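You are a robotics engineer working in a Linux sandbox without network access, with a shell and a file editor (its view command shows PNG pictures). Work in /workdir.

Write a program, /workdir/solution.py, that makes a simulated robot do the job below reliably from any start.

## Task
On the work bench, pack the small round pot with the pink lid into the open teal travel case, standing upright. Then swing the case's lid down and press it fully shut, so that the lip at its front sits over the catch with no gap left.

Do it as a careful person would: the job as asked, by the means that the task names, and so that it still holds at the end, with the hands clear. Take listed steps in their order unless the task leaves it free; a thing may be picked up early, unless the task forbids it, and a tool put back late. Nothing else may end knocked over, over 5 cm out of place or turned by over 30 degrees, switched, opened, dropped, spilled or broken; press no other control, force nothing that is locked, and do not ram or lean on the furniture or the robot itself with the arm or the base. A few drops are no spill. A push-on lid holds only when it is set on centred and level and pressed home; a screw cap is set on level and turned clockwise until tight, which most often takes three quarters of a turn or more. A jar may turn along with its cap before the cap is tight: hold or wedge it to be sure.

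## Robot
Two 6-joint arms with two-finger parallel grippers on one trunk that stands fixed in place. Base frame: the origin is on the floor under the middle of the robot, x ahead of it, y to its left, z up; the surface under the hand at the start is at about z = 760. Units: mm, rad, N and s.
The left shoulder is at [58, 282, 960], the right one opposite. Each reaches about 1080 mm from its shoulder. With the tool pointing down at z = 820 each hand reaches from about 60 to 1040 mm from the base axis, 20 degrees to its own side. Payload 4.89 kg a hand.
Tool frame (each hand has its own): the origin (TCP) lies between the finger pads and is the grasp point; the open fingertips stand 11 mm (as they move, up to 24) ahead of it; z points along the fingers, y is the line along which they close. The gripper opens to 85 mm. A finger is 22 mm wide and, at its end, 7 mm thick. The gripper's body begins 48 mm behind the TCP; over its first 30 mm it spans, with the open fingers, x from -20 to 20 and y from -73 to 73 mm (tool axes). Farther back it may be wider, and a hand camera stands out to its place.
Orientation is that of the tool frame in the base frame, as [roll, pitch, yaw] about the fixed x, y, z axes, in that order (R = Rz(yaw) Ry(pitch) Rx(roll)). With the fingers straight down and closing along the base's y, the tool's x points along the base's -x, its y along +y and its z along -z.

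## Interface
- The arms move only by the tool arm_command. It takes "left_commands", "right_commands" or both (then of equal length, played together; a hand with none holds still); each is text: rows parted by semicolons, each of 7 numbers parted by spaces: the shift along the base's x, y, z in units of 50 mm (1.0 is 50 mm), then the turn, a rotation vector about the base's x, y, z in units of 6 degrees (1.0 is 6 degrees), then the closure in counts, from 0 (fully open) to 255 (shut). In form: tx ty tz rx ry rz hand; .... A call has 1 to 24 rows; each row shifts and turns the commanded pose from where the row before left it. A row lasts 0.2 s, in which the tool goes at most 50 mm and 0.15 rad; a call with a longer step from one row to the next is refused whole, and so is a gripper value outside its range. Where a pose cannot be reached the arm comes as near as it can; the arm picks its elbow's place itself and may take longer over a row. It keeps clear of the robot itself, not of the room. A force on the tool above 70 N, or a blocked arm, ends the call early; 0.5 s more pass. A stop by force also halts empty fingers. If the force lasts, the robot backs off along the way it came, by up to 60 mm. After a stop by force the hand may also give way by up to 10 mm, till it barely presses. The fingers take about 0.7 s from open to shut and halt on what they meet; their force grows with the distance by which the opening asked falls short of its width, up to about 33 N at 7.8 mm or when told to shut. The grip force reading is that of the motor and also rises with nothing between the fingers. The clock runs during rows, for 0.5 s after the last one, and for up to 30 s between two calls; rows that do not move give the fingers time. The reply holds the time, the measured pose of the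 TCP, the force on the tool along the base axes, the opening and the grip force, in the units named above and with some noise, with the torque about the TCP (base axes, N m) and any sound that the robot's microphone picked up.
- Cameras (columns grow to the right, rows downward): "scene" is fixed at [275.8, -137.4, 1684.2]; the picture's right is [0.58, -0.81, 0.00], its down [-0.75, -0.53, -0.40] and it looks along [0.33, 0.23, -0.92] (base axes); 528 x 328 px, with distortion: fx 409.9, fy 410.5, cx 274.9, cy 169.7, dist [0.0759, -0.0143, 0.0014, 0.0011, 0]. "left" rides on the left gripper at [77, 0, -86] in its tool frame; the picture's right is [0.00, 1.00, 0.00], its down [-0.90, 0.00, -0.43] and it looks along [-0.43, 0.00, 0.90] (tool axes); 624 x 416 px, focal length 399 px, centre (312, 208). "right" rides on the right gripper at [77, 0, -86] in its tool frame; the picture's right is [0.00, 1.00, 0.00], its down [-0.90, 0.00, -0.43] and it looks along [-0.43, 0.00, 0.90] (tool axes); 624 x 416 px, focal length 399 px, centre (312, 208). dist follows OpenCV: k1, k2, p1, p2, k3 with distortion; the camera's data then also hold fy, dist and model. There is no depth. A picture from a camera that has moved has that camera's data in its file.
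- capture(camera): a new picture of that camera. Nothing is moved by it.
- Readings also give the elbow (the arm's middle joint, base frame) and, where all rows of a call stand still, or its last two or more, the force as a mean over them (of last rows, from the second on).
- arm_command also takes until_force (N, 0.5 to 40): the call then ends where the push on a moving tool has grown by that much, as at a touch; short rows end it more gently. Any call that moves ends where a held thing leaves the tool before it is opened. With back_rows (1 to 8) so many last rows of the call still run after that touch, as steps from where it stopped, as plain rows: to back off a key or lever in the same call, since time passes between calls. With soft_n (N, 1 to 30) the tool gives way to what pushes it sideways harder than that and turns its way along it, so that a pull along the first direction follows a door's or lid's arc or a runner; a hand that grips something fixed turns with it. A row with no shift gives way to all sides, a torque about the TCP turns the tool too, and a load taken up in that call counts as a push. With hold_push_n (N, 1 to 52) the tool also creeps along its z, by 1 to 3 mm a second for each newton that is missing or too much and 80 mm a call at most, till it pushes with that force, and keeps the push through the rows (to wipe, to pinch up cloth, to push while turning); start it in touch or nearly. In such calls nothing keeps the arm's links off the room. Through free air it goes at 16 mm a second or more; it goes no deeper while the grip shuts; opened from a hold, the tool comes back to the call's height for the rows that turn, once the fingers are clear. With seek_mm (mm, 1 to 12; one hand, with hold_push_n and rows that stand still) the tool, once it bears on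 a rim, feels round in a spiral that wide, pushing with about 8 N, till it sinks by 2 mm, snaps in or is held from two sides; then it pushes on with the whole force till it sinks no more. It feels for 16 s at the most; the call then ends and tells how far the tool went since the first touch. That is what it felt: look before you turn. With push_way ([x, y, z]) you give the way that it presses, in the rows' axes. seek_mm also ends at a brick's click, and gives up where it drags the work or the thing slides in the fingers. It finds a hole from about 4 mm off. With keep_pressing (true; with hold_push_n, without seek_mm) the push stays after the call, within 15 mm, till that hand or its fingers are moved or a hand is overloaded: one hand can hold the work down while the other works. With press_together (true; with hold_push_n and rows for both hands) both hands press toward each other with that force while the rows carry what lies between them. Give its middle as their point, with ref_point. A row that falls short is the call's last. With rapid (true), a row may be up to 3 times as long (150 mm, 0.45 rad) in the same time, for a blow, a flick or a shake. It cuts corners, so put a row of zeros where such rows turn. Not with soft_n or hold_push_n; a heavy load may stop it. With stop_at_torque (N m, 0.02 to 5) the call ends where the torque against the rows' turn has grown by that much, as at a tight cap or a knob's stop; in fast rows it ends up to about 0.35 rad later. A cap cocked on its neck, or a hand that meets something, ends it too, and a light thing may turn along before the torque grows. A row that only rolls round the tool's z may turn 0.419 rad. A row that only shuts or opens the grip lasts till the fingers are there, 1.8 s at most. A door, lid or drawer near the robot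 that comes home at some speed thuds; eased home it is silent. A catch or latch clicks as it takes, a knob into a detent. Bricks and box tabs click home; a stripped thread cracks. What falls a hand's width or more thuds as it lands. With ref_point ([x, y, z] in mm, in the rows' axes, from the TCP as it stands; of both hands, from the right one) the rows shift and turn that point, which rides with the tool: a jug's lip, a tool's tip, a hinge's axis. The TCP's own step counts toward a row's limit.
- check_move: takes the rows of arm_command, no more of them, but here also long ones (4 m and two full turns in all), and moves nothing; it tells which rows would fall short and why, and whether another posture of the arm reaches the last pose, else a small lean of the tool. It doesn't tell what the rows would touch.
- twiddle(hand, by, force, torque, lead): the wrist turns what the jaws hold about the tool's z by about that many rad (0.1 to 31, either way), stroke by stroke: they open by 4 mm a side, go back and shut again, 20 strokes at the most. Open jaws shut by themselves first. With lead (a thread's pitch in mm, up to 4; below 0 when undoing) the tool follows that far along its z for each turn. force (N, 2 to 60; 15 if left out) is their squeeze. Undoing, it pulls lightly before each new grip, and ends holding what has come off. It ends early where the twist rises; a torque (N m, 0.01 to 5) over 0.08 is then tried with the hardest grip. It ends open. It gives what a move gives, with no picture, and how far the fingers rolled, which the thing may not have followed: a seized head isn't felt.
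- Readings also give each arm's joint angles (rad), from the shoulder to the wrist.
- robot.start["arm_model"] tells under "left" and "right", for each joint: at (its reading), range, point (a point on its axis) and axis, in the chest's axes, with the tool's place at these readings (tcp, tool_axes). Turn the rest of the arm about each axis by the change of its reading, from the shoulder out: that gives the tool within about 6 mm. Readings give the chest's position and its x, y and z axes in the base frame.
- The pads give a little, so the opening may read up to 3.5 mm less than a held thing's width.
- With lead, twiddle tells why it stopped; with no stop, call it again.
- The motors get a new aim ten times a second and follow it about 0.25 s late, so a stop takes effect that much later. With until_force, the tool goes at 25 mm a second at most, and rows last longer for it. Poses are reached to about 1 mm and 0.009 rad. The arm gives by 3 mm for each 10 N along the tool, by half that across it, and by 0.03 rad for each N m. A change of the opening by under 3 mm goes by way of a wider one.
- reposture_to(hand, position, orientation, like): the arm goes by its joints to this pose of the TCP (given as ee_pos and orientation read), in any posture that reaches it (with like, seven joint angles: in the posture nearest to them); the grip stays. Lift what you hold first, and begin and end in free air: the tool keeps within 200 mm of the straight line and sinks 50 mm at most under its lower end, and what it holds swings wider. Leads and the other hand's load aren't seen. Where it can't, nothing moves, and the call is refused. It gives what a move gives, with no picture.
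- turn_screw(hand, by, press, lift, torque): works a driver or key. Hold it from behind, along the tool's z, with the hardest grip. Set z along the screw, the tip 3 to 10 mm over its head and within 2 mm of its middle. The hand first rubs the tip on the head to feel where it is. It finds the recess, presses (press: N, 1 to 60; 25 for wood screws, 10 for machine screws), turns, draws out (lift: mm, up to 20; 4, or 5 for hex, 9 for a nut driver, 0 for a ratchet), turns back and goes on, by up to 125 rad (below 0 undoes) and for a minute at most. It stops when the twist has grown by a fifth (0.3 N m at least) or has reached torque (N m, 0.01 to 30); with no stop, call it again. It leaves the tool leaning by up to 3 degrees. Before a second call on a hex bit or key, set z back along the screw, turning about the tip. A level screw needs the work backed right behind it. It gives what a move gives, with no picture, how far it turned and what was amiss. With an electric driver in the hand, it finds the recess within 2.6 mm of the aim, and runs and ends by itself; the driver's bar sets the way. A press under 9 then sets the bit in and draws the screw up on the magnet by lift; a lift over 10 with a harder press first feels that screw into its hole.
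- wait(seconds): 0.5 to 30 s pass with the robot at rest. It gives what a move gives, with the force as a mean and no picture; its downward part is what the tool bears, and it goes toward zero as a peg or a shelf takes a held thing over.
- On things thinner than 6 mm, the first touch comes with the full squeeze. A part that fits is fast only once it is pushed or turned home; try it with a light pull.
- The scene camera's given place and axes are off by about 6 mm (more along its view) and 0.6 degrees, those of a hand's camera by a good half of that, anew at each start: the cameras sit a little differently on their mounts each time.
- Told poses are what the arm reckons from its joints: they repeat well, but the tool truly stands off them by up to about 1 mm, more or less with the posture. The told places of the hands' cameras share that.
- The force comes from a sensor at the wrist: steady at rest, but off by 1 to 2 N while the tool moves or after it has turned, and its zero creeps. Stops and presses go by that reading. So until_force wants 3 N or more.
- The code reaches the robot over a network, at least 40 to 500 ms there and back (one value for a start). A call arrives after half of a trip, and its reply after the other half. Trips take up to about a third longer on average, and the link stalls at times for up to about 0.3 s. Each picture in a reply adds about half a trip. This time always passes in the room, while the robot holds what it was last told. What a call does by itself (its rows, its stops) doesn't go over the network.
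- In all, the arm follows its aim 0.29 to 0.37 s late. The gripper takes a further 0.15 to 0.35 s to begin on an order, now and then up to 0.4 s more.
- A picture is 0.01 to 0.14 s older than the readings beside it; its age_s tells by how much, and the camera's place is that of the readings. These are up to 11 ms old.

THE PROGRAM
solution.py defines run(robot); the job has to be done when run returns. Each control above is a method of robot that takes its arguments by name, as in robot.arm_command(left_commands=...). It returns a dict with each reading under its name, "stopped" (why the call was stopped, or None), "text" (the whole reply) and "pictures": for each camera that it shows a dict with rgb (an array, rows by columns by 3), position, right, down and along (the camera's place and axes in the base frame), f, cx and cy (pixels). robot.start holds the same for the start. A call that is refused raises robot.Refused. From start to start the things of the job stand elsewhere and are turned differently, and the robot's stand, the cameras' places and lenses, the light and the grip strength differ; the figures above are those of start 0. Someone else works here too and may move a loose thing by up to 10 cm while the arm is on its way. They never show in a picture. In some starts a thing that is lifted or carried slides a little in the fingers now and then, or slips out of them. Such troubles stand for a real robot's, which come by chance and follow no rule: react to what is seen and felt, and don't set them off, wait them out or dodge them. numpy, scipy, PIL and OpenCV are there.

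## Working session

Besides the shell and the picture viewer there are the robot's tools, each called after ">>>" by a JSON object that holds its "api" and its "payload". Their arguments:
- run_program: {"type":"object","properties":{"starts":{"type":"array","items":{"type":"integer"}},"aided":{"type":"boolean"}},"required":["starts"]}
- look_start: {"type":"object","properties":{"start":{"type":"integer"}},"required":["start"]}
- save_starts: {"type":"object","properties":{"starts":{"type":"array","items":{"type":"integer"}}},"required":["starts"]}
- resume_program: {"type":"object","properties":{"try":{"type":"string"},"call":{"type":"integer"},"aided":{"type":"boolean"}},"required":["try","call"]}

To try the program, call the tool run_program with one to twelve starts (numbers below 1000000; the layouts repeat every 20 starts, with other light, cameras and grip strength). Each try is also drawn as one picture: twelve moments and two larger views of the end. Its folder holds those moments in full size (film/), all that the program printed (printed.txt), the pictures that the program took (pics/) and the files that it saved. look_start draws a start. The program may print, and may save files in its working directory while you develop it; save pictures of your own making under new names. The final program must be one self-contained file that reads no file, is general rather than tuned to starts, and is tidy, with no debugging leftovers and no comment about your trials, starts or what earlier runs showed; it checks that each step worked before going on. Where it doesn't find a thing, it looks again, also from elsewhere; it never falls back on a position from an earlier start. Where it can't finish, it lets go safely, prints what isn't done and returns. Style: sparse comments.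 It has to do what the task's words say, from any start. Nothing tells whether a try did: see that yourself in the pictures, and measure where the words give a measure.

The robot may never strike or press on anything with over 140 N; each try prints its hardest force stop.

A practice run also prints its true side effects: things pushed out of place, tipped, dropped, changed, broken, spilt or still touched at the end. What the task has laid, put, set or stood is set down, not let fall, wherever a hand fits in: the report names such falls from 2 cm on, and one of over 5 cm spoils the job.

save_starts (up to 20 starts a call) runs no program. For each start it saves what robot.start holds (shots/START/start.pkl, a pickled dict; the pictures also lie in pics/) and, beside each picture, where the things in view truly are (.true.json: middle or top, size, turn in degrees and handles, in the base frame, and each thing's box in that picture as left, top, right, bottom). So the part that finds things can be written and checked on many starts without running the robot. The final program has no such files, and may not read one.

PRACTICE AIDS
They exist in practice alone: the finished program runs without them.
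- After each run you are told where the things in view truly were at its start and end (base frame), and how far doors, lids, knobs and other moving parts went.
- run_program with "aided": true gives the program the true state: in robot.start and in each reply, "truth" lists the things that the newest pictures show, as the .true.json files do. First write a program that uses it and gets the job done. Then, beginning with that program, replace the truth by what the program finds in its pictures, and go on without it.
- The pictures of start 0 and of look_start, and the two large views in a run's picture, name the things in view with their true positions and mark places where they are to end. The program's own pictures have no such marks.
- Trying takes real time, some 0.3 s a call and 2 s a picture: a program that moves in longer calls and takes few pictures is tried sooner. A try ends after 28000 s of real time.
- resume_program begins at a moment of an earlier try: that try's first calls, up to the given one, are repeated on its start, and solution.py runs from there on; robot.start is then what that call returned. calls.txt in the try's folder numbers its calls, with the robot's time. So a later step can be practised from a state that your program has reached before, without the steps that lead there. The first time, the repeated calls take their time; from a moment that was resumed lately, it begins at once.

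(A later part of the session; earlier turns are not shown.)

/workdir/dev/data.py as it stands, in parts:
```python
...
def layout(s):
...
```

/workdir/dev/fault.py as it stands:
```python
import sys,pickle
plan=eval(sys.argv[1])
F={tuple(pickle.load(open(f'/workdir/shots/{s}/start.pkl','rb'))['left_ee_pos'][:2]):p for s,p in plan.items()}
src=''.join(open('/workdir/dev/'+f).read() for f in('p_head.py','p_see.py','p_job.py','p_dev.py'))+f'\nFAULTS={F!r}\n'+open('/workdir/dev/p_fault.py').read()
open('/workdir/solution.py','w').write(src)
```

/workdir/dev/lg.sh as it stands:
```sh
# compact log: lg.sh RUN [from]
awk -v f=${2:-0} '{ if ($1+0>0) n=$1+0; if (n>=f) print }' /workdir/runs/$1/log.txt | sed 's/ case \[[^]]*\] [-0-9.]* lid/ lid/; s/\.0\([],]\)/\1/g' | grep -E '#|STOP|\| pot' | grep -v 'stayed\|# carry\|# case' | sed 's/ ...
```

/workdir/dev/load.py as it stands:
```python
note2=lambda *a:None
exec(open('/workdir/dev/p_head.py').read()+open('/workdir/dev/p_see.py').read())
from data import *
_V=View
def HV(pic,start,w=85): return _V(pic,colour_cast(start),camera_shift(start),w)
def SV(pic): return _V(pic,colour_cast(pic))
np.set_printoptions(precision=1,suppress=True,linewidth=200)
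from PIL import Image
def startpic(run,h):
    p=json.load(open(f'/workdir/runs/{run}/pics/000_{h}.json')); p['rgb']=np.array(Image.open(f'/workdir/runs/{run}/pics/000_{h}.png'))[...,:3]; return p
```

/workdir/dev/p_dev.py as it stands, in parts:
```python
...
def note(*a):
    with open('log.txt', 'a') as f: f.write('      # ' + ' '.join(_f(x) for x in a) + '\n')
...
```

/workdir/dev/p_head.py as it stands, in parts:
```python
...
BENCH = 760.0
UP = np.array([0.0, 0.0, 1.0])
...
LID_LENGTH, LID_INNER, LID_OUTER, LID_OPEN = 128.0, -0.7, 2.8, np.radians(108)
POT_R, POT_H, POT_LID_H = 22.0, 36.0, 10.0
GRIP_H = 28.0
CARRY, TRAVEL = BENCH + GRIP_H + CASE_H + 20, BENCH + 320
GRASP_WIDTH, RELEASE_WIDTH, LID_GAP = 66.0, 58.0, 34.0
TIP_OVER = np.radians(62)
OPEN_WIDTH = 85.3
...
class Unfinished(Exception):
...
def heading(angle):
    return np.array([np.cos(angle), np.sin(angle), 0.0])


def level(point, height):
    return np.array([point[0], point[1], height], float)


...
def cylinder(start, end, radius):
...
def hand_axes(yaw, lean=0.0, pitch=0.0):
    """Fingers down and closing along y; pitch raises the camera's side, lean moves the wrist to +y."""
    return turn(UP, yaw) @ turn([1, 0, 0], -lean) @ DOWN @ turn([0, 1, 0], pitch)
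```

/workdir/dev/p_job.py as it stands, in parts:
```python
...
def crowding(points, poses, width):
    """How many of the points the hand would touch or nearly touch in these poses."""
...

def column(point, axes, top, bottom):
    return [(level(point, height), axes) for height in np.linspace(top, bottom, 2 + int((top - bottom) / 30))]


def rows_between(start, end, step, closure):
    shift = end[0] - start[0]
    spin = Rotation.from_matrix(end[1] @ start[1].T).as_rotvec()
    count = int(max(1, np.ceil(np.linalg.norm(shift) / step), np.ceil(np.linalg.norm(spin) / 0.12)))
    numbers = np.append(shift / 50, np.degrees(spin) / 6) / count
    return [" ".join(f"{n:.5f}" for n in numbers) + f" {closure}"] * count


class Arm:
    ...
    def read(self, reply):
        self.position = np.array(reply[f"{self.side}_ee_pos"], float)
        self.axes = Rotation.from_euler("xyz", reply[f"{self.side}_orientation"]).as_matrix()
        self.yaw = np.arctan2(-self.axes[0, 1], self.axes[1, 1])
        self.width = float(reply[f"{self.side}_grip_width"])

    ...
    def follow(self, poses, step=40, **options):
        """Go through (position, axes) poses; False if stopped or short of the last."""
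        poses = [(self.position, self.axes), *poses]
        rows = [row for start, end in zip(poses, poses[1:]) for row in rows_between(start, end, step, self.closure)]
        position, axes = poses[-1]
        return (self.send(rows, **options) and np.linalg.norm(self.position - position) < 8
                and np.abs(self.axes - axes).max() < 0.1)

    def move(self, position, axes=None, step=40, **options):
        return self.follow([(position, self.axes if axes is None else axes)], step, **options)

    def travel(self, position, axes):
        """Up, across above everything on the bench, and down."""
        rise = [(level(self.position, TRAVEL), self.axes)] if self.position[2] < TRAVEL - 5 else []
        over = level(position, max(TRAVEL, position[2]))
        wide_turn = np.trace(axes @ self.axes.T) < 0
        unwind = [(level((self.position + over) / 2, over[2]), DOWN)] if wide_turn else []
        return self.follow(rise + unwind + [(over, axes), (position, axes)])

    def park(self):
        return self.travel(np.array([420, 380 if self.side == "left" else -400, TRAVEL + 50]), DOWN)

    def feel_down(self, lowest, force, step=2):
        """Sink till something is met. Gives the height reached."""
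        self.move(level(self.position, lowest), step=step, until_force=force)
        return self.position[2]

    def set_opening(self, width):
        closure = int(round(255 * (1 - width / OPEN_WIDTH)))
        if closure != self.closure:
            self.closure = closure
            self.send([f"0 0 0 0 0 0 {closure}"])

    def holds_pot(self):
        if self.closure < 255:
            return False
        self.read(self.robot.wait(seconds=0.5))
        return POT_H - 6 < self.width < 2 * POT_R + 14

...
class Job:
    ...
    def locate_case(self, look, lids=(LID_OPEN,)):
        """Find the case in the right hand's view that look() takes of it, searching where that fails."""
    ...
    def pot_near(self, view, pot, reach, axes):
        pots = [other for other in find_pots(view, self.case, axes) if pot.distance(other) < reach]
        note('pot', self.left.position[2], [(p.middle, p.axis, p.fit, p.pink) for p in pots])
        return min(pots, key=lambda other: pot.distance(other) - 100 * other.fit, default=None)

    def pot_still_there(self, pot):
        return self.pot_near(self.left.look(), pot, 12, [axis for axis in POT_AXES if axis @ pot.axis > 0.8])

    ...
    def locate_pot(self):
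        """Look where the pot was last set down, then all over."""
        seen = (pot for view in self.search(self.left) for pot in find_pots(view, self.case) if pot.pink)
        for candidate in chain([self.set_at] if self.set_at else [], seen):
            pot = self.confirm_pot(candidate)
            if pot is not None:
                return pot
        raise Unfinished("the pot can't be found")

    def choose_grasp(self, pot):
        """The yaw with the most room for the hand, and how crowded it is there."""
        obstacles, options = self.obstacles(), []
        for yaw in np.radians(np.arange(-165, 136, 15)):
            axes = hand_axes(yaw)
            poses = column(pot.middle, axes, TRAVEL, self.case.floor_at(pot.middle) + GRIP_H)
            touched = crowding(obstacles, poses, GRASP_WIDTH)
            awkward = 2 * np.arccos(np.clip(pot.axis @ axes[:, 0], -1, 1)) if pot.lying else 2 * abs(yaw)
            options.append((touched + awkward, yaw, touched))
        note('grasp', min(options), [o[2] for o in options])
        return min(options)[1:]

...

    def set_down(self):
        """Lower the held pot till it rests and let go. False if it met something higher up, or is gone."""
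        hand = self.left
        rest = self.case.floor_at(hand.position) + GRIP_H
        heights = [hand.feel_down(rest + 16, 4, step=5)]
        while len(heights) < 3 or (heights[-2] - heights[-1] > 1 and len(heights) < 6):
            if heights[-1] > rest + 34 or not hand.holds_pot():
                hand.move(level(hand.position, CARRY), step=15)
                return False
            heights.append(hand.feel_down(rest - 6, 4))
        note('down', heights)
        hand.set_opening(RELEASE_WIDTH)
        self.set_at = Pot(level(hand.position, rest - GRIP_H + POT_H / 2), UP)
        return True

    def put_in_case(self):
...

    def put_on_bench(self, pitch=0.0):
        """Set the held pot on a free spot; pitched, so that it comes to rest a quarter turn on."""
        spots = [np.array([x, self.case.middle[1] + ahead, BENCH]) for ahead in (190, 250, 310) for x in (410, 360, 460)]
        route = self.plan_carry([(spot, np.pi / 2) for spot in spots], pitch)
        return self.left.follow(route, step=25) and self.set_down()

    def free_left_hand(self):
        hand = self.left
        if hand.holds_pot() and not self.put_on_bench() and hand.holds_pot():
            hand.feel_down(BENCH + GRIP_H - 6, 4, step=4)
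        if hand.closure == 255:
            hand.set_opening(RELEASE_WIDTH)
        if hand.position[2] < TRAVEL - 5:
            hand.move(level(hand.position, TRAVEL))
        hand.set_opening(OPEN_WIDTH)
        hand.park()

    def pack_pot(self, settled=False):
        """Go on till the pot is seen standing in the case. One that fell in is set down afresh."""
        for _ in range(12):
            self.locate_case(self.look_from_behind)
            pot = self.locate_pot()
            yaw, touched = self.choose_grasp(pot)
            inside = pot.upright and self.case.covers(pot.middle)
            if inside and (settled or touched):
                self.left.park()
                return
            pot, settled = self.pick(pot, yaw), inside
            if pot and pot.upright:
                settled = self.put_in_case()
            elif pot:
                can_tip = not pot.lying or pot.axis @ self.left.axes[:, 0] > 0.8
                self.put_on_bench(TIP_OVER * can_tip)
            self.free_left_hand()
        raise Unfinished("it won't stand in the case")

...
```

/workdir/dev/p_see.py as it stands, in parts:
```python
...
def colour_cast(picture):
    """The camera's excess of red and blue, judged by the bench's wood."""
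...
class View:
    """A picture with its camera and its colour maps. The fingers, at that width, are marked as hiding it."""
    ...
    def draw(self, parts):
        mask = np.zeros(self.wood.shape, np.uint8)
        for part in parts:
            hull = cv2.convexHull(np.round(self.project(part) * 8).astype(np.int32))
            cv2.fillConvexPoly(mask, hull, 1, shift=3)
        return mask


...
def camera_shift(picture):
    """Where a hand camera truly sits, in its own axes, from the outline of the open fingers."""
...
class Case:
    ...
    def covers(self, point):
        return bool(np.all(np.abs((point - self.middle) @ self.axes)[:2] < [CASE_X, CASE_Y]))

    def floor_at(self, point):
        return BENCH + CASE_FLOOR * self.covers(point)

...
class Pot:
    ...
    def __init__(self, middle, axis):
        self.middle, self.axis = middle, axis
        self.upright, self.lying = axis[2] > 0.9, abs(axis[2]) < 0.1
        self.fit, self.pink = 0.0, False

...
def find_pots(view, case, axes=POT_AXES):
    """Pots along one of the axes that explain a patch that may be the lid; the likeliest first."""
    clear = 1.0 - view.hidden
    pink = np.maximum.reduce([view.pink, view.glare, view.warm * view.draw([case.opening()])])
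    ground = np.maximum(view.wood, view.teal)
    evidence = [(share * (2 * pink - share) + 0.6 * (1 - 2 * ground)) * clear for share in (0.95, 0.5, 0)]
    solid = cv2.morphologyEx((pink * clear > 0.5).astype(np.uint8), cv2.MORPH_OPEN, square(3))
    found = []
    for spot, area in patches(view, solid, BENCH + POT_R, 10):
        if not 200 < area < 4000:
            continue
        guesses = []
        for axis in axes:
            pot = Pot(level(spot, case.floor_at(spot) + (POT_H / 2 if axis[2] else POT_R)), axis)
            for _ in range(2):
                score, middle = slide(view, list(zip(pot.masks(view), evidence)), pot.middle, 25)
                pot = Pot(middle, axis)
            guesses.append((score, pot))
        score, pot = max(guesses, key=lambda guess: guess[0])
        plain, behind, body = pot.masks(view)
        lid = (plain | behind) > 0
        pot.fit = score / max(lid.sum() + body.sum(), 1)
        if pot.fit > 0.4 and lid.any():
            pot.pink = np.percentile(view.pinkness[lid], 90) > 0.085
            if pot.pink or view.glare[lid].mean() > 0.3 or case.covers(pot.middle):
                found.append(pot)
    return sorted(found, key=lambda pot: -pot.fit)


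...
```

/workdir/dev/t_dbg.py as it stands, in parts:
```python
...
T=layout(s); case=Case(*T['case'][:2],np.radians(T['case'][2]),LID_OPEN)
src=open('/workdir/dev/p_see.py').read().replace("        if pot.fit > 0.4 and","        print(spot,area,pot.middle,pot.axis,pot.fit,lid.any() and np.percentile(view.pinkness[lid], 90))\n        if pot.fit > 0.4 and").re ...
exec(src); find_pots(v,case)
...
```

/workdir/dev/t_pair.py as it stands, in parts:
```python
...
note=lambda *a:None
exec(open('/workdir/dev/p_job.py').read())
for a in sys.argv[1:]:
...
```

```bash
cd /workdir/dev; python3 - <<'E'
def sub(f,a,b):
    s=open(f).read(); assert s.count(a)==1,(f,a,s.count(a)); open(f,'w').write(s.replace(a,b))
def span(f,a,b,new):
    s=open(f).read(); i=s.index(a); j=s.index(b,i); open(f,'w').write(s[:i]+new+s[j:])
sub('p_see.py','''            pot.pink = np.percentile(view.pinkness[lid], 90) > 0.085
            if pot.pink or view.glare[lid].mean() > 0.3 or case.covers(pot.middle):''','''            pot.likely = np.percentile(view.pinkness[lid], 90) > 0.085 or case.covers(pot.middle)
            if pot.likely or view.glare[lid].mean() > 0.3:''')
sub('p_see.py','self.fit, self.pink = 0.0, False','self.fit, self.likely = 0.0, False')
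sub('p_see.py','''    """Pots along one of the axes that explain a patch that may be the lid; the likeliest first."""''','''    """Pots along one of the axes, best fit first. An overexposed lid counts too, though not as likely."""''')
sub('p_job.py','p.fit, p.pink)','p.fit, p.likely)')
sub('p_job.py','if pot.pink)','if pot.likely)')
span('p_job.py','def column(','def rows_between(','')
sub('p_job.py','''        self.yaw = np.arctan2(-self.axes[0, 1], self.axes[1, 1])
''','''        self.yaw, self.pitch = np.arctan2(-self.axes[0, 1], self.axes[1, 1]), np.arcsin(self.axes[2, 0])
''')
span('p_job.py','    def choose_grasp(','    def set_down(','''    def grip_pose(self, spot, axes, back=0.0):
        return level(spot, self.case.floor_at(spot) + GRIP_H) - back * axes[:, 2], axes

    def choose_grasp(self, pot):
        """The hand's axes with the most room, slanted only where needed, and how crowded it is there."""
        obstacles, options = self.obstacles(), []
        for pitch, yaw in product((0.0, 0.45, -0.45), np.radians(np.arange(-165, 136, 15))):
            axes = hand_axes(yaw, pitch=pitch)
            way_in = [self.grip_pose(pot.middle, axes, back) for back in range(0, 300, 30)]
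            touched = crowding(obstacles, way_in, GRASP_WIDTH)
            askew = np.arccos(np.clip(-pot.axis @ heading(yaw), -1, 1)) if pot.lying else abs(yaw)
            options.append((touched + 2 * askew + 15 * abs(pitch), axes, touched))
        note('grasp', [o[2] for o in options], int(np.argmin([o[0] for o in options])))
        return min(options, key=lambda option: option[0])[1:]

    def pick(self, pot, axes):
        """Close in on the pot, looking on the way. Gives the pot as last seen if it is held."""
        hand = self.left
        hand.travel(*self.grip_pose(pot.middle, axes, 290))
        for back in (160, 70):
            pot = hand.move(*self.grip_pose(pot.middle, axes, back)) and self.pot_still_there(pot)
            if not pot:
                return None
        hand.set_opening(GRASP_WIDTH)
        if not hand.move(*self.grip_pose(pot.middle, axes), until_force=5):
            return None
        if pot.upright and not self.pot_still_there(pot):
            return None
        self.set_at = None
        hand.set_opening(0)
        lifted = hand.holds_pot() and hand.move(hand.backed_up(CARRY), step=15) and hand.holds_pot()
        return pot if lifted else None

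    def plan_carry(self, goals, tip=0.0):
        """The roomiest way to over one of the (point, yaw) goals; the first, low and direct, if it is free."""
        hand, obstacles, options = self.left, self.obstacles(), []
        for rank, (goal, yaw) in enumerate(goals):
            axes = hand_axes(yaw, pitch=hand.pitch + tip)
            descent = [(level(goal, z), axes) for z in np.linspace(CARRY, self.case.floor_at(goal) + GRIP_H, 4)]
            for height, late, penalty in ((CARRY, 1, 0), (CARRY, 4, 1), (TRAVEL, 1, 20)):
                route = [(level(hand.position + share * (goal - hand.position), height),
                          hand_axes(hand.yaw + share ** late * (yaw - hand.yaw), pitch=hand.pitch))
                         for share in np.linspace(0, 1, 9)]
                route += [(level(goal, CARRY), route[-1][1]), descent[0]]
                options.append((crowding(obstacles, route + descent, RELEASE_WIDTH) + penalty + 2 * rank, route))
        note('carry', [o[0] for o in options])
        return min(options, key=lambda option: option[0])[1]

''')
sub('p_job.py','''    def feel_down(''','''    def backed_up(self, height):
        """Where the TCP comes to when drawn back along the fingers to that height, 30 degrees off plumb at most."""
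        way = -self.axes[:, 2] if abs(self.pitch) < 0.52 else UP
        return self.position + way * (height - self.position[2]) / way[2]

    def feel_down(''')
sub('p_job.py','''            hand.move(level(hand.position, TRAVEL))
        hand.set_opening(OPEN_WIDTH)
        hand.park()''','''            hand.move(hand.backed_up(TRAVEL))
        hand.set_opening(OPEN_WIDTH)
        hand.park()''')
span('p_job.py','    def put_on_bench(','    def free_left_hand(','''    def put_on_bench(self, tip=0.0):
        """Set the held pot on a free spot; tipped, it comes to rest a quarter turn on."""
        spots = [level((x, self.case.middle[1] + ahead), BENCH) for ahead in (190, 250, 310) for x in (410, 360, 460)]
        route = self.plan_carry([(spot, np.pi / 2) for spot in spots], tip)
        return self.left.follow(route, step=25) and self.set_down()

''')
span('p_job.py','            yaw, touched = self.choose_grasp(pot)','            self.free_left_hand()','''            axes, touched = self.choose_grasp(pot)
            inside = pot.upright and self.case.covers(pot.middle)
            if inside and (settled or touched):
                self.left.park()
                return
            if touched > 40:
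                raise Unfinished("there is no room for the hand around it")
            pot, settled = self.pick(pot, axes), inside
            if pot and abs(self.left.pitch) < 0.1:
                if pot.upright:
                    settled = self.put_in_case()
                elif not pot.lying or pot.axis @ axes[:, 0] > 0.8:
                    self.put_on_bench(TIP_OVER)
''')
E
sed -n '/def free_left_hand/,/def astride/p' p_job.py
```

```text
    def free_left_hand(self):
        hand = self.left
        if hand.holds_pot() and not self.put_on_bench() and hand.holds_pot():
            hand.feel_down(BENCH + GRIP_H - 6, 4, step=4)
        if hand.closure == 255:
            hand.set_opening(RELEASE_WIDTH)
        if hand.position[2] < TRAVEL - 5:
            hand.move(hand.backed_up(TRAVEL))
        hand.set_opening(OPEN_WIDTH)
        hand.park()

    def pack_pot(self, settled=False):
        """Go on till the pot is seen standing in the case. One that fell in is set down afresh."""
        for _ in range(12):
            self.locate_case(self.look_from_behind)
            pot = self.locate_pot()
            axes, touched = self.choose_grasp(pot)
            inside = pot.upright and self.case.covers(pot.middle)
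            if inside and (settled or touched):
                self.left.park()
                return
            if touched > 40:
                raise Unfinished("there is no room for the hand around it")
            pot, settled = self.pick(pot, axes), inside
            if pot and abs(self.left.pitch) < 0.1:
                if pot.upright:
                    settled = self.put_in_case()
                elif not pot.lying or pot.axis @ axes[:, 0] > 0.8:
                    self.put_on_bench(TIP_OVER)
            self.free_left_hand()
        raise Unfinished("it won't stand in the case")

    def astride(self, offset, angle, back=0.0):
```

```bash
cd /workdir/dev; python3 - <<'E'
from load import *
T=layout(0)['all']
for k in T:
    if 'large' in k: print(k,{a:b for a,b in T[k].items() if a in('centre','size','yaw','top')})
E
cat >> p_fault.py <<'E'
_Job = Job
class Job(_Job):
    """Practice only: first moves the pot to a given spot, so that the job meets it there."""
    def pack_pot(self, settled=False):
        spot = self.robot.plan.pop('put', None)
        if spot:
            self.locate_case(self.look_from_behind); pot = self.locate_pot(); h = self.left
            axes = hand_axes(spot[2], pitch=spot[3]); assert self.pick(pot, axes)
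            goal = np.array([*spot[:2], 0.0])
            h.move(*self.grip_pose(goal, axes, 75), step=20); h.move(*self.grip_pose(goal, axes, 8), step=10); h.feel_down(780, 4)
            h.set_opening(RELEASE_WIDTH); self.free_left_hand(); note('STAGED PUT DONE')
        super().pack_pot(settled)
E
python3 fault.py "{40:{'put':(572,168,0.5,-0.45)}, 48:{'put':(560,200,0,-0.45)}, 43:{3:(1,None)}, 45:{3:(1,(0,0,0,0,1.2,0))}, 49:{3:(0.5,None)}}"
```

```text
large white pump head {'centre': [632.0, 210.0, 992.0]}
large white pump top {'centre': [635.0, 205.0, 869.0], 'size': [33.0, 33.0, 197.0], 'yaw': -146.0}
large white-topped pump bottle {'centre': [635.0, 205.0, 858.0], 'size': [86.0, 54.0, 197.0], 'yaw': -146.0}
```

>>> {"api": "run_program", "payload": {"starts": [40,48,43,45,49], "aided": true}}

```text
start 40: the program ran to its end; ended at 240 s after 127 calls; force stops 0; side effects: none; picture: runs/018_start40/film.png
truly, at the start (base frame, mm): pink-lidded travel pot middle [531.0, 150.0, 777.0], turned 180.0 degrees; case top [591.0, -20.0, 764.0], turned 180.0 degrees; travel case lid middle [591.0, -107.0, 872.0], turned to 108.0 degrees (shut 0.0, open 108.0); large white pump head middle [632.0, 210.0, 992.0], slid to -0.0 (shut 0.0, open 14.0); large white pump top middle [635.0, 205.0, 869.0], turned -146.0 degrees; travel case snap lip middle [591.0, -122.0, 935.0], slid to -0.0 (shut 0.0, open 2.0); white spray button middle [620.0, 350.0, 871.0], slid to -0.0 (shut 0.0, open 5.0); clear spray cover middle [620.0, 350.0, 867.0], turned 165.0 degrees; large white-topped pump bottle middle [635.0, 205.0, 858.0], turned -146.0 degrees; white spray top middle [620.0, 350.0, 813.0], turned 165.0 degrees; small orange pump middle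 [625.0, 435.0, 871.0], slid to -0.0 (shut 0.0, open 6.0); orange pump top middle [620.0, 435.0, 812.0], turned 4.0 degrees; small white-topped spray bottle middle [620.0, 350.0, 805.0], turned 165.0 degrees; pink pot lid middle [531.0, 150.0, 791.0], turned 180.0 degrees; pink spray button middle [620.0, 520.0, 871.0], slid to -0.0 (shut 0.0, open 5.0); clear spray cover middle [620.0, 520.0, 867.0], turned -170.0 degrees
truly, at the end (base frame, mm): pink-lidded travel pot middle [591.0, -19.0, 781.0], turned 149.0 degrees; case top [591.0, -20.0, 764.0], turned 180.0 degrees; travel case lid middle [591.0, -19.0, 810.0], turned to -0.0 degrees (shut 0.0, open 108.0); large white pump head middle [632.0, 210.0, 992.0], slid to -0.0 (shut 0.0, open 14.0); white spray button middle [620.0, 350.0, 871.0], slid to -0.0 (shut 0.0, open 5.0); clear spray cover middle [620.0, 350.0, 867.0], turned 165.0 degrees; small orange pump middle [625.0, 435.0, 871.0], slid to -0.0 (shut 0.0, open 6.0); large white pump top middle [635.0, 205.0, 869.0], turned -146.0 degrees; white spray top middle [620.0, 350.0, 813.0], turned 165.0 degrees; orange pump top middle [620.0, 435.0, 812.0], turned 4.0 degrees; pink spray top middle [620.0, 520.0, 813.0], turned -170.0 degrees; small white-topped spray bottle middle [620.0, 350.0, 805.0], turned 165.0 degrees; small orange-topped lotion bottle middle [620.0, 435.0, 805.0], turned 4.0 degrees; large white-topped pump bottle middle [635.0, 205.0, 858.0], turned -146.0 degrees; small pink-topped spray bottle middle [620.0, 520.0, 805.0], turned -170.0 degrees
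truly, parts that move: travel case lid turns from 0 (shut) to 108 (open) degrees: 108 at the start, -0 to 108 on the way, -0 at the end; large white pump head slides from 0 (shut) to 14 (open) mm: -0 at the start, -0 to -0 on the way, -0 at the end; travel case snap lip slides from 0 (shut) to 2 (open) mm: -0 at the start, -0 to 0.4 on the way, 0 at the end; white spray button slides from 0 (shut) to 5 (open) mm: -0 at the start, -0 to -0 on the way, -0 at the end; small orange pump slides from 0 (shut) to 6 (open) mm: -0 at the start, -0 to -0 on the way, -0 at the end; pink spray button slides from 0 (shut) to 5 (open) mm: -0 at the start, -0 to -0 on the way, -0 at the end

start 48: the program ran to its end; ended at 218 s after 127 calls; force stops 0; side effects: none; picture: runs/018_start48/film.png
truly, at the start (base frame, mm): pink-lidded travel pot middle [435.0, 150.0, 777.0], turned 180.0 degrees; case top [495.0, -20.0, 764.0], turned 180.0 degrees; travel case lid middle [495.0, -107.0, 872.0], turned to 108.0 degrees (shut 0.0, open 108.0); large white pump head middle [632.0, 210.0, 992.0], slid to -0.0 (shut 0.0, open 14.0); large white pump top middle [635.0, 205.0, 869.0], turned -146.0 degrees; travel case snap lip middle [495.0, -122.0, 935.0], slid to -0.0 (shut 0.0, open 2.0); white spray button middle [620.0, 350.0, 871.0], slid to -0.0 (shut 0.0, open 5.0); clear spray cover middle [620.0, 350.0, 867.0], turned 165.0 degrees; white spray top middle [620.0, 350.0, 813.0], turned 165.0 degrees; large white-topped pump bottle middle [635.0, 205.0, 858.0], turned -146.0 degrees; small orange pump middle [625.0, 435.0, 871.0], slid to -0.0 (shut 0.0, open 6.0); orange pump top middle [620.0, 435.0, 812.0], turned 4.0 degrees; small white-topped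 spray bottle middle [620.0, 350.0, 805.0], turned 165.0 degrees; pink spray button middle [620.0, 520.0, 871.0], slid to -0.0 (shut 0.0, open 5.0); clear spray cover middle [620.0, 520.0, 867.0], turned -170.0 degrees; small orange-topped lotion bottle middle [620.0, 435.0, 805.0], turned 4.0 degrees
truly, at the end (base frame, mm): case top [495.0, -21.0, 764.0], turned -180.0 degrees; travel case lid middle [495.0, -19.0, 810.0], turned to -0.0 degrees (shut 0.0, open 108.0); large white pump head middle [632.0, 210.0, 992.0], slid to -0.0 (shut 0.0, open 14.0); white spray button middle [620.0, 350.0, 871.0], slid to -0.0 (shut 0.0, open 5.0); clear spray cover middle [620.0, 350.0, 867.0], turned 165.0 degrees; small orange pump middle [625.0, 435.0, 871.0], slid to -0.0 (shut 0.0, open 6.0); large white pump top middle [635.0, 205.0, 869.0], turned -146.0 degrees; white spray top middle [620.0, 350.0, 813.0], turned 165.0 degrees; orange pump top middle [620.0, 435.0, 812.0], turned 4.0 degrees; pink spray button middle [620.0, 520.0, 871.0], slid to -0.0 (shut 0.0, open 5.0); clear spray cover middle [620.0, 520.0, 867.0], turned -170.0 degrees; pink spray top middle [620.0, 520.0, 813.0], turned -170.0 degrees; small white-topped spray bottle middle [620.0, 350.0, 805.0], turned 165.0 degrees; small orange-topped lotion bottle middle [620.0, 435.0, 805.0], turned 4.0 degrees; large white-topped pump bottle middle [635.0, 205.0, 858.0], turned -146.0 degrees; small pink-topped spray bottle middle [620.0, 520.0, 805.0], turned -170.0 degrees
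truly, parts that move: travel case lid turns from 0 (shut) to 108 (open) degrees: 108 at the start, -0 to 108 on the way, -0 at the end; large white pump head slides from 0 (shut) to 14 (open) mm: -0 at the start, -0 to -0 on the way, -0 at the end; travel case snap lip slides from 0 (shut) to 2 (open) mm: -0 at the start, -0 to 0.5 on the way, 0 at the end; white spray button slides from 0 (shut) to 5 (open) mm: -0 at the start, -0 to -0 on the way, -0 at the end; small orange pump slides from 0 (shut) to 6 (open) mm: -0 at the start, -0 to -0 on the way, -0 at the end; pink spray button slides from 0 (shut) to 5 (open) mm: -0 at the start, -0 to -0 on the way, -0 at the end

start 43: the program ran to its end; ended at 164 s after 103 calls; force stops 0; side effects: pot pink was dropped, not set down; pink-lidded travel pot was let fall 6 cm into its place; picture: runs/018_start43/film.png
truly, at the start (base frame, mm): pink-lidded travel pot middle [480.0, 160.0, 777.0], turned 180.0 degrees; case top [540.0, -10.0, 764.0], turned 180.0 degrees; travel case lid middle [540.0, -97.0, 872.0], turned to 108.0 degrees (shut 0.0, open 108.0); large white pump head middle [632.0, 260.0, 992.0], slid to -0.0 (shut 0.0, open 14.0); large white pump top middle [635.0, 255.0, 869.0], turned -146.0 degrees; travel case snap lip middle [540.0, -112.0, 935.0], slid to -0.0 (shut 0.0, open 2.0); white spray button middle [620.0, 400.0, 871.0], slid to -0.0 (shut 0.0, open 5.0); clear spray cover middle [620.0, 400.0, 867.0], turned 165.0 degrees; large white-topped pump bottle middle [635.0, 255.0, 858.0], turned -146.0 degrees; white spray top middle [620.0, 400.0, 813.0], turned 165.0 degrees; small orange pump middle [626.0, 485.0, 871.0], slid to -0.0 (shut 0.0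, open 6.0); small white-topped spray bottle middle [620.0, 400.0, 805.0], turned 165.0 degrees; orange pump top middle [620.0, 485.0, 812.0], turned 4.0 degrees; small orange-topped lotion bottle middle [620.0, 485.0, 805.0], turned 4.0 degrees; pink pot lid middle [480.0, 160.0, 791.0], turned 180.0 degrees; green screw cap middle [890.0, 260.0, 930.0], turned -90.0 degrees
truly, at the end (base frame, mm): pink-lidded travel pot middle [540.0, -12.0, 781.0], turned 45.0 degrees; case top [540.0, -10.0, 764.0], turned -180.0 degrees; travel case lid middle [540.0, -9.0, 810.0], turned to -0.0 degrees (shut 0.0, open 108.0); large white pump head middle [632.0, 260.0, 992.0], slid to -0.0 (shut 0.0, open 14.0); large white pump top middle [635.0, 255.0, 869.0], turned -146.0 degrees; white spray button middle [620.0, 400.0, 871.0], slid to -0.0 (shut 0.0, open 5.0); clear spray cover middle [620.0, 400.0, 867.0], turned 165.0 degrees; white spray top middle [620.0, 400.0, 813.0], turned 165.0 degrees; large white-topped pump bottle middle [635.0, 255.0, 858.0], turned -146.0 degrees; small white-topped spray bottle middle [620.0, 400.0, 805.0], turned 165.0 degrees
truly, parts that move: travel case lid turns from 0 (shut) to 108 (open) degrees: 108 at the start, -0 to 108 on the way, -0 at the end; large white pump head slides from 0 (shut) to 14 (open) mm: -0 at the start, -0 to -0 on the way, -0 at the end; travel case snap lip slides from 0 (shut) to 2 (open) mm: -0 at the start, -0 to 0.4 on the way, 0 at the end; white spray button slides from 0 (shut) to 5 (open) mm: -0 at the start, -0 to -0 on the way, -0 at the end; small orange pump slides from 0 (shut) to 6 (open) mm: -0 at the start, -0 to -0 on the way, -0 at the end; pink spray button slides from 0 (shut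) to 5 (open) mm: -0 at the start, -0 to -0 on the way, -0 at the end

start 45: the program ran to its end; ended at 174 s after 105 calls; force stops 0; side effects: pink-lidded travel pot was let fall 4 cm into its place; picture: runs/018_start45/film.png
truly, at the start (base frame, mm): pink-lidded travel pot middle [480.0, 183.0, 777.0], turned 180.0 degrees; case top [544.0, -38.0, 764.0], turned -170.0 degrees; travel case lid middle [560.0, -124.0, 872.0], turned to 108.0 degrees (shut 0.0, open 108.0); large white pump head middle [632.0, 210.0, 992.0], slid to -0.0 (shut 0.0, open 14.0); large white pump top middle [635.0, 205.0, 869.0], turned -146.0 degrees; white spray button middle [620.0, 350.0, 871.0], slid to -0.0 (shut 0.0, open 5.0); clear spray cover middle [620.0, 350.0, 867.0], turned 165.0 degrees; travel case snap lip middle [562.0, -138.0, 935.0], slid to -0.0 (shut 0.0, open 2.0); white spray top middle [620.0, 350.0, 813.0], turned 165.0 degrees; large white-topped pump bottle middle [635.0, 205.0, 858.0], turned -146.0 degrees; small orange pump middle [625.0, 435.0, 871.0], slid to -0.0 (shut 0.0, open 6.0); orange pump top middle [620.0, 435.0, 812.0], turned 4.0 degrees; small white-topped spray bottle middle [620.0, 350.0, 805.0], turned 165.0 degrees; pink spray button middle [620.0, 520.0, 871.0], slid to -0.0 (shut 0.0, open 5.0); pink pot lid middle [480.0, 183.0, 791.0], turned 180.0 degrees; clear spray cover middle [620.0, 520.0, 867.0], turned -170.0 degrees
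truly, at the end (base frame, mm): case top [544.0, -38.0, 764.0], turned -170.0 degrees; travel case lid middle [544.0, -37.0, 810.0], turned to -0.0 degrees (shut 0.0, open 108.0); large white pump head middle [632.0, 210.0, 992.0], slid to -0.0 (shut 0.0, open 14.0); white spray button middle [620.0, 350.0, 871.0], slid to -0.0 (shut 0.0, open 5.0); clear spray cover middle [620.0, 350.0, 867.0], turned 165.0 degrees; small orange pump middle [625.0, 435.0, 871.0], slid to -0.0 (shut 0.0, open 6.0); large white pump top middle [635.0, 205.0, 869.0], turned -146.0 degrees; white spray top middle [620.0, 350.0, 813.0], turned 165.0 degrees; orange pump top middle [620.0, 435.0, 812.0], turned 4.0 degrees; pink spray button middle [620.0, 520.0, 871.0], slid to -0.0 (shut 0.0, open 5.0); pink spray top middle [620.0, 520.0, 813.0], turned -170.0 degrees; small white-topped spray bottle middle [620.0, 350.0, 805.0], turned 165.0 degrees; small orange-topped lotion bottle middle [620.0, 435.0, 805.0], turned 4.0 degrees; large white-topped pump bottle middle [635.0, 205.0, 858.0], turned -146.0 degrees; small pink-topped spray bottle middle [620.0, 520.0, 805.0], turned -170.0 degrees
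truly, parts that move: travel case lid turns from 0 (shut) to 108 (open) degrees: 108 at the start, -0 to 108 on the way, -0 at the end; large white pump head slides from 0 (shut) to 14 (open) mm: -0 at the start, -0 to -0 on the way, -0 at the end; white spray button slides from 0 (shut) to 5 (open) mm: -0 at the start, -0 to -0 on the way, -0 at the end; travel case snap lip slides from 0 (shut) to 2 (open) mm: -0 at the start, -0 to 0.4 on the way, 0 at the end; small orange pump slides from 0 (shut) to 6 (open) mm: -0 at the start, -0 to -0 on the way, -0 at the end; pink spray button slides from 0 (shut) to 5 (open) mm: -0 at the start, -0 to -0 on the way, -0 at the end

start 49: the program ran to its end; ended at 165 s after 103 calls; force stops 0; side effects: none; picture: runs/018_start49/film.png
truly, at the start (base frame, mm): pink-lidded travel pot middle [400.0, 150.0, 777.0], turned 180.0 degrees; case top [460.0, -20.0, 764.0], turned -180.0 degrees; travel case lid middle [460.0, -107.0, 872.0], turned to 108.0 degrees (shut 0.0, open 108.0); large white pump head middle [581.0, 210.0, 992.0], slid to -0.0 (shut 0.0, open 14.0); travel case snap lip middle [460.0, -121.0, 935.0], slid to -0.0 (shut 0.0, open 2.0); large white pump top middle [585.0, 205.0, 869.0], turned -146.0 degrees; white spray button middle [570.0, 350.0, 871.0], slid to -0.0 (shut 0.0, open 5.0); clear spray cover middle [570.0, 350.0, 867.0], turned 165.0 degrees; large white-topped pump bottle middle [585.0, 205.0, 858.0], turned -146.0 degrees; white spray top middle [570.0, 350.0, 813.0], turned 165.0 degrees; small orange pump middle [575.0, 435.0, 871.0], slid to -0.0 (shut 0.0, open 6.0); orange pump top middle [570.0, 435.0, 812.0], turned 4.0 degrees; blue cleaning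 cloth middle [593.0, -262.0, 763.0], its own corners [[488.0, -164.0, 763.0], [492.0, -361.0, 763.0], [691.0, -357.0, 763.0], [686.0, -160.0, 764.0]], 100% lying open; small white-topped spray bottle middle [570.0, 350.0, 805.0], turned 165.0 degrees; pink spray button middle [570.0, 520.0, 871.0], slid to -0.0 (shut 0.0, open 5.0); clear spray cover middle [570.0, 520.0, 867.0], turned -170.0 degrees
truly, at the end (base frame, mm): case top [460.0, -20.0, 764.0], turned -180.0 degrees; travel case lid middle [460.0, -18.0, 810.0], turned to -0.0 degrees (shut 0.0, open 108.0); large white pump head middle [581.0, 210.0, 992.0], slid to -0.0 (shut 0.0, open 14.0); small orange pump middle [575.0, 435.0, 871.0], slid to -0.0 (shut 0.0, open 6.0); large white pump top middle [585.0, 205.0, 869.0], turned -146.0 degrees; white spray top middle [570.0, 350.0, 813.0], turned 165.0 degrees; orange pump top middle [570.0, 435.0, 812.0], turned 4.0 degrees; pink spray button middle [570.0, 520.0, 871.0], slid to -0.0 (shut 0.0, open 5.0); pink spray top middle [570.0, 520.0, 813.0], turned -170.0 degrees; small white-topped spray bottle middle [570.0, 350.0, 805.0], turned 165.0 degrees; small orange-topped lotion bottle middle [570.0, 435.0, 805.0], turned 4.0 degrees; large white-topped pump bottle middle [585.0, 205.0, 858.0], turned -146.0 degrees; small pink-topped spray bottle middle [570.0, 520.0, 805.0], turned -170.0 degrees; blue cleaning cloth middle [593.0, -262.0, 763.0], its own corners [[488.0, -164.0, 763.0], [492.0, -361.0, 763.0], [691.0, -357.0, 763.0], [686.0, -160.0, 764.0]], 100% lying open; white pot lid middle [670.0, 520.0, 791.0], turned 180.0 degrees
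truly, parts that move: travel case lid turns from 0 (shut) to 108 (open) degrees: 108 at the start, -0 to 108 on the way, -0 at the end; large white pump head slides from 0 (shut) to 14 (open) mm: -0 at the start, -0 to -0 on the way, -0 at the end; travel case snap lip slides from 0 (shut) to 2 (open) mm: -0 at the start, -0 to 0.3 on the way, 0 at the end; white spray button slides from 0 (shut) to 5 (open) mm: -0 at the start, -0 to -0 on the way, -0 at the end; small orange pump slides from 0 (shut) to 6 (open) mm: -0 at the start, -0 to -0 on the way, -0 at the end; pink spray button slides from 0 (shut) to 5 (open) mm: -0 at the start, -0 to -0 on the way, -0 at the end
```

```bash
cd /workdir; for s in 40 48; do bash dev/lg.sh 018_start$s 24 260 | grep -E 'grasp|STAGED|misfit|down'; done; for s in 43 45 49; do echo $s; bash dev/lg.sh 018_start$s 24 200 | grep -v '# pot\|# grasp' | head -14; done; grep '# carry' runs/018_start4[08]/log.txt | cut -c1-160
```

```text
      # STAGED PUT DONE
      # misfits (([0, 0, 1], -27.68), ([-0, -0, -1], -16.20))
      # grasp (70, 103, 92, 73, 52, 54, 69, 112, 112, 61, 29, 23, 34, 55, 51, 32, 29, 47, 69, 112, 112, 26, 28, 28, 20, 15, 7, 9, 27, 51, 83, 102, 112, 119, 120, 116, 113, 107, 106, 82, 40, 15, 148, 190, 166, 146, 127, 106, 82, 40, 15, 4, 5, 18, 6, 0, 0, 3, 10
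      # down (803.40, 788.10, 788.10)
      # misfits (([0, 0, 1], -27.84), ([-0, -0, -1], -14.86))
      # grasp (0, 0, 0, 0, 0, 0, 0, 0, 0, 0, 0, 0, 0, 0, 0, 0, 0, 0, 0, 0, 0, 0, 0, 0, 0, 0, 0, 0, 0, 0, 0, 2, 8, 6, 0, 0, 0, 0, 0, 0, 0, 0, 64, 6, 0, 0, 0, 0, 0, 0, 0, 0, 5, 39, 10, 0, 0, 0, 0, 0, 0, 2, 0) 11
      # down (808.50, 793.10, 793.10)
      # misfits (([0, 0, 1], -23.04), ([-0, -0, -1], -18.93))
      # grasp (22, 9, 0, 0, 0, 0, 0, 0, 1, 11, 23, 35, 22, 10, 22, 55, 80, 88, 80, 51, 19, 50, 65, 115, 150, 112, 90, 115, 147, 107, 65, 50, 41, 18, 6, 4, 1, 0, 0, 0, 1, 3, 18, 6, 4, 1, 12, 19, 0, 1, 3, 6, 19, 42, 50, 88, 167, 191, 146, 121, 149, 189, 152) 7
      # STAGED PUT DONE
      # misfits (([0, 0, 1], -27.20))
      # grasp (115, 52, 9, 28, 55, 47, 55, 17, 9, 11, 15, 15, 15, 11, 8, 28, 55, 47, 55, 17, 9, 12, 9, 5, 0, 8, 22, 59, 85, 95, 118, 142, 162, 154, 136, 113, 94, 48, 19, 6, 0, 0, 261, 187, 145, 141, 53, 19, 6, 0, 0, 0, 0, 0, 0, 0, 0, 0, 8, 22, 59, 85, 95) 53
      # down (803.90, 787.00, 787.00)
      # misfits (([0, 0, 1], -26.64), ([-0, -0, -1], -13.56))
      # grasp (0, 0, 0, 0, 0, 0, 0, 0, 0, 0, 0, 0, 0, 0, 0, 0, 0, 0, 0, 0, 0, 0, 0, 0, 0, 0, 0, 0, 0, 0, 0, 0, 0, 0, 0, 0, 0, 0, 0, 0, 0, 0, 0, 0, 0, 0, 0, 0, 0, 0, 0, 0, 0, 0, 0, 0, 0, 0, 0, 0, 0, 0, 0) 11
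      # down (807.60, 793.00, 793.00)
      # misfits (([0, 0, 1], -25.25), ([-0, -0, -1], -22.62))
      # grasp (24, 9, 0, 0, 0, 0, 0, 0, 0, 9, 24, 37, 24, 10, 23, 62, 85, 88, 84, 59, 23, 54, 75, 119, 161, 129, 91, 130, 165, 124, 74, 53, 41, 19, 6, 4, 1, 0, 0, 0, 1, 4, 19, 6, 7, 13, 0, 0, 0, 1, 4, 6, 18, 44, 54, 97, 166, 200, 155, 121, 158, 206, 172) 8
43
24 [None] capture right | pot [510, 74, 844] 0
      # STAGED DROP 3 10 10
25 [35.2] l [539.3, -10.1, 855.6] w44.1 | pot [539, -11, 845] 0
26 [36.6] l [539.3, -10.1, 855.6] w55.6 | pot [539, -11, 781] 0
      # misfits (([0, 0, 1], -22.64), ([-0, -0, -1], -21.56))
49 [71.3] l [538.4, -9.1, 792.7] w42.8 | pot [539, -10, 781] 0
51 [74.1] l [538.1, -8.3, 856] w42.8 | pot [539, -10, 844] 0
54 [77.7] l [538.4, -9.4, 855.8] w42.8 | pot [539, -11, 844] 1
56 [80] l [539.3, -10, 856.1] w42.8 | pot [539, -12, 844] 0
58 [83.2] l [539.7, -10.2, 808.4] w42.8 uf4 | pot [540, -12, 797] 0
60 [87.3] l [539.7, -10.5, 792.6] w42.8 uf4 STOP stopped in row 11 (left hand): | pot [540, -12, 781] 0
62 [89.7] l [539.6, -10.5, 792.7] w42.8 uf4 STOP stopped in row 3 (left hand): 
      # down (808.40, 792.60, 792.70)
      # misfits (([0, 0, 1], -22.88), ([-0, -0, -1], -20.06))
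45
      # STAGED DROP 3 10 10
25 [37] l [545.4, -35, 856.1] w44.0 | pot [546, -34, 845] 0
26 [38.8] l [545.8, -35.3, 857] w44.0 | pot [539, -34, 848] 36
27 [40.5] l [545.7, -35.3, 857] w65.6 | pot [544, -33, 781] 0
      # misfits (([0, 0, 1], -24.85), ([-0, -0, -1], -19.82))
51 [78] l [543.9, -33.8, 792.4] w44.0 | pot [544, -34, 781] 0
53 [81] l [544, -33.5, 855.5] w44.0 | pot [544, -33, 844] 0
56 [84.7] l [544.9, -34.3, 856.2] w44.0 | pot [545, -34, 845] 0
58 [87.1] l [545.5, -35.1, 856.2] w44.0 | pot [546, -35, 845] 0
60 [90.3] l [545.9, -35.2, 807.7] w44.0 uf4 | pot [546, -35, 796] 0
62 [94.2] l [546, -35.5, 792.5] w44.0 uf4 STOP stopped in row 11 (left hand): | pot [546, -35, 781] 0
64 [96.7] l [546, -35.6, 792.5] w44.0 uf4 STOP stopped in row 4 (left hand): 
      # down (807.70, 792.50, 792.50)
      # misfits (([0, 0, 1], -23.30), ([-0, -0, -1], -19.93))
49
      # STAGED DROP 3 5 10
25 [34.3] l [448.4, 14.1, 856.1] w43.9 | pot [448, 14, 845] 0
26 [35.6] l [448.7, 14.1, 856.1] w54.7 | pot [448, 14, 781] 0
      # misfits (([0, 0, 1], -25.33), ([-0, -0, -1], -23.12))
51 [74.2] l [449, 13.4, 856] w42.8 | pot [449, 13, 845] 0
54 [77.7] l [454.6, -2.7, 855.5] w42.8 | pot [454, -3, 845] 0
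56 [80] l [460.2, -18.3, 856.2] w42.8 | pot [460, -18, 845] 0
58 [83.2] l [460.4, -18.7, 808.5] w42.8 uf4 | pot [460, -19, 797] 0
59 [84.3] l [460.4, -18.7, 808.7] w42.8 | pot [460, -19, 798] 0
60 [87.1] l [460.2, -18.9, 791.8] w42.8 uf4 STOP stopped in row 11 (left hand): | pot [460, -19, 781] 0
62 [89.4] l [460.2, -18.9, 791.8] w42.8 uf4 STOP stopped in row 3 (left hand):  | pot [460, -19, 781] 0
      # down (808.50, 791.80, 791.80)
      # misfits (([0, 0, 1], -26.98), ([-0, -0, -1], -23.81))
      # swing -45 (0, 0, 0, 0)
runs/018_start40/log.txt:      # carry (92, 124, 112, 608, 661, 613, 4, 5, 24, 117, 188, 137, 928, 1024, 941, 10, 11, 30, 107, 166, 125, 968, 1066, 966, 16, 18,
runs/018_start40/log.txt:      # carry (0, 1, 20, 2, 3, 22, 4, 5, 24, 8, 9, 28, 16, 17, 36)
runs/018_start48/log.txt:      # carry (12, 13, 32, 2, 103, 22, 20, 21, 40, 6, 7, 26, 8, 75, 28, 10, 11, 30, 12, 13, 32, 14, 42, 34, 16, 17, 36)
runs/018_start48/log.txt:      # carry (0, 1, 20, 2, 3, 22, 4, 5, 24, 8, 9, 28, 16, 17, 36)
```

```bash
cd /workdir/dev; cat > t_up.py <<'E'
from load import *
import re
def ends(view,m):
    top,foot=(view.draw([cylinder(m+UP*z,m+UP*(z+0.1),POT_R-1)])>0 for z in (POT_H/2,-POT_H/2))
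    pk=np.maximum(view.pinkness,0.2*view.glare-1*(view.glare==0))
    return np.median(pk[top&~foot]),np.median(pk[foot&~top]),np.median(view.pink[top&~foot]),np.median(view.pink[foot&~top])
R=[]
for r in sorted(glob.glob('/workdir/runs/01[5-9]_*')+glob.glob('/workdir/runs/02*')):
    run=os.path.basename(r); T=layout(int(run.split('start')[1])); case=Case(*T['case'][:2],np.radians(T['case'][2]),LID_OPEN); st=startpic(run,'left')
    sh,ca=camera_shift(st),colour_cast(st); last=None
    for f in sorted(glob.glob(r+'/v*left.pkl')):
        d=pickle.load(open(f,'rb')); i=int(f[-12:-9]); g=f[:-12]+'%03d_left.pkl'%(i-2)
        if not os.path.exists(g) or d['pic']['along'][2]>-0.98 or not d['truth']: continue
        x={x['name']:x for x in d['truth']}; x=x.get('pink-lidded travel pot') or x.get('pink pot lid')
        if not x or 5<x['tilt']<175 or last==x['centre']: continue
        A,B=View(pickle.load(open(g,'rb'))['pic'],ca,sh,85),View(d['pic'],ca,sh,85)
        ps=[p for p in find_pots(B,case,[UP]) if np.linalg.norm((p.middle-x['centre'])[:2])<15]
        if not ps: continue
        last=x['centre']; e=ends(A,ps[0].middle); R.append((x['tilt']>90,case.covers(ps[0].middle),e[0]-e[1],run,i,e))
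for r in sorted(R): print('inv' if r[0] else 'up','case' if r[1] else 'bench','%.2f'%r[2],r[3],r[4],np.round(r[5],2).tolist())
E
python3 t_up.py | sed 's/00000[0-9]*//g; s/\([0-9]\.[0-9][0-9]\)[0-9]*/\1/g'
```

```text
up bench 0.08 018_start45 9 [0.16, 0.08, 1.0, 0.17]
up bench 0.12 017_start46 91 [0.2, 0.08, 0.0, 0.17]
up bench 0.13 017_start42 93 [0.19, 0.06, 1.0, 0.01]
up bench 0.13 016_start42 9 [0.19, 0.06, 1.0, 0.03]
up bench 0.13 016_start46 9 [0.2, 0.07, 0.0, 0.14]
up bench 0.13 017_start46 9 [0.2, 0.07, 0.0, 0.12]
up bench 0.13 016_start46 65 [0.2, 0.07, 0.0, 0.11]
up bench 0.13 018_start49 9 [0.2, 0.07, 1.0, 0.21]
up bench 0.13 016_start48 9 [0.21, 0.08, 1.0, 0.19]
up bench 0.13 017_start42 9 [0.19, 0.06, 1.0, 0.0]
up bench 0.13 016_start48 31 [0.2, 0.07, 1.0, 0.16]
up bench 0.13 018_start43 9 [0.2, 0.06, 1.0, 0.05]
up bench 0.13 017_start43 9 [0.2, 0.06, 1.0, 0.02]
up bench 0.14 018_start48 64 [0.2, 0.06, 1.0, 0.0]
up bench 0.14 018_start40 64 [0.21, 0.07, 1.0, 0.02]
up bench 0.14 016_start43 9 [0.2, 0.06, 1.0, 0.03]
up bench 0.14 018_start48 35 [0.2, 0.06, 1.0, 0.1]
up bench 0.14 015_start140 9 [0.2, 0.07, 1.0, 0.05]
up bench 0.14 018_start48 9 [0.21, 0.07, 1.0, 0.11]
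up bench 0.14 016_start47 9 [0.2, 0.06, 1.0, 0.13]
up bench 0.14 018_start40 9 [0.21, 0.07, 1.0, 0.11]
up bench 0.14 016_start40 9 [0.21, 0.07, 1.0, 0.05]
up bench 0.14 017_start40 9 [0.21, 0.07, 1.0, 0.07]
up bench 0.16 018_start40 35 [0.22, 0.06, 1.0, 0.03]
up bench 0.17 015_start136 9 [0.23, 0.06, 1.0, 0.05]
up case 0.15 016_start43 40 [0.17, 0.02, 1.0, 0.0]
up case 0.16 018_start45 74 [0.17, 0.01, 1.0, 0.0]
up case 0.16 018_start40 96 [0.17, 0.01, 1.0, 0.0]
up case 0.16 018_start49 40 [0.21, 0.04, 1.0, 0.08]
up case 0.17 018_start43 72 [0.18, 0.01, 1.0, 0.0]
up case 0.17 017_start42 125 [0.17, -0.0, 1.0, 0.0]
up case 0.18 017_start40 66 [0.18, 0.0, 1.0, 0.0]
up case 0.18 018_start49 72 [0.18, 0.0, 1.0, 0.0]
up case 0.18 018_start43 40 [0.17, -0.01, 1.0, 0.0]
up case 0.19 017_start46 123 [0.17, -0.02, 1.0, 0.0]
up case 0.20 018_start45 42 [0.17, -0.03, 1.0, 0.0]
up case 0.21 018_start48 96 [0.19, -0.02, 1.0, 0.0]
inv bench -0.12 017_start42 38 [0.05, 0.17, 0.14, 1.0]
inv bench -0.12 016_start42 38 [0.05, 0.17, 0.18, 1.0]
inv bench -0.09 016_start40 34 [0.1, 0.19, 0.9, 1.0]
inv bench -0.08 017_start46 36 [0.04, 0.12, 0.18, 0.84]
```

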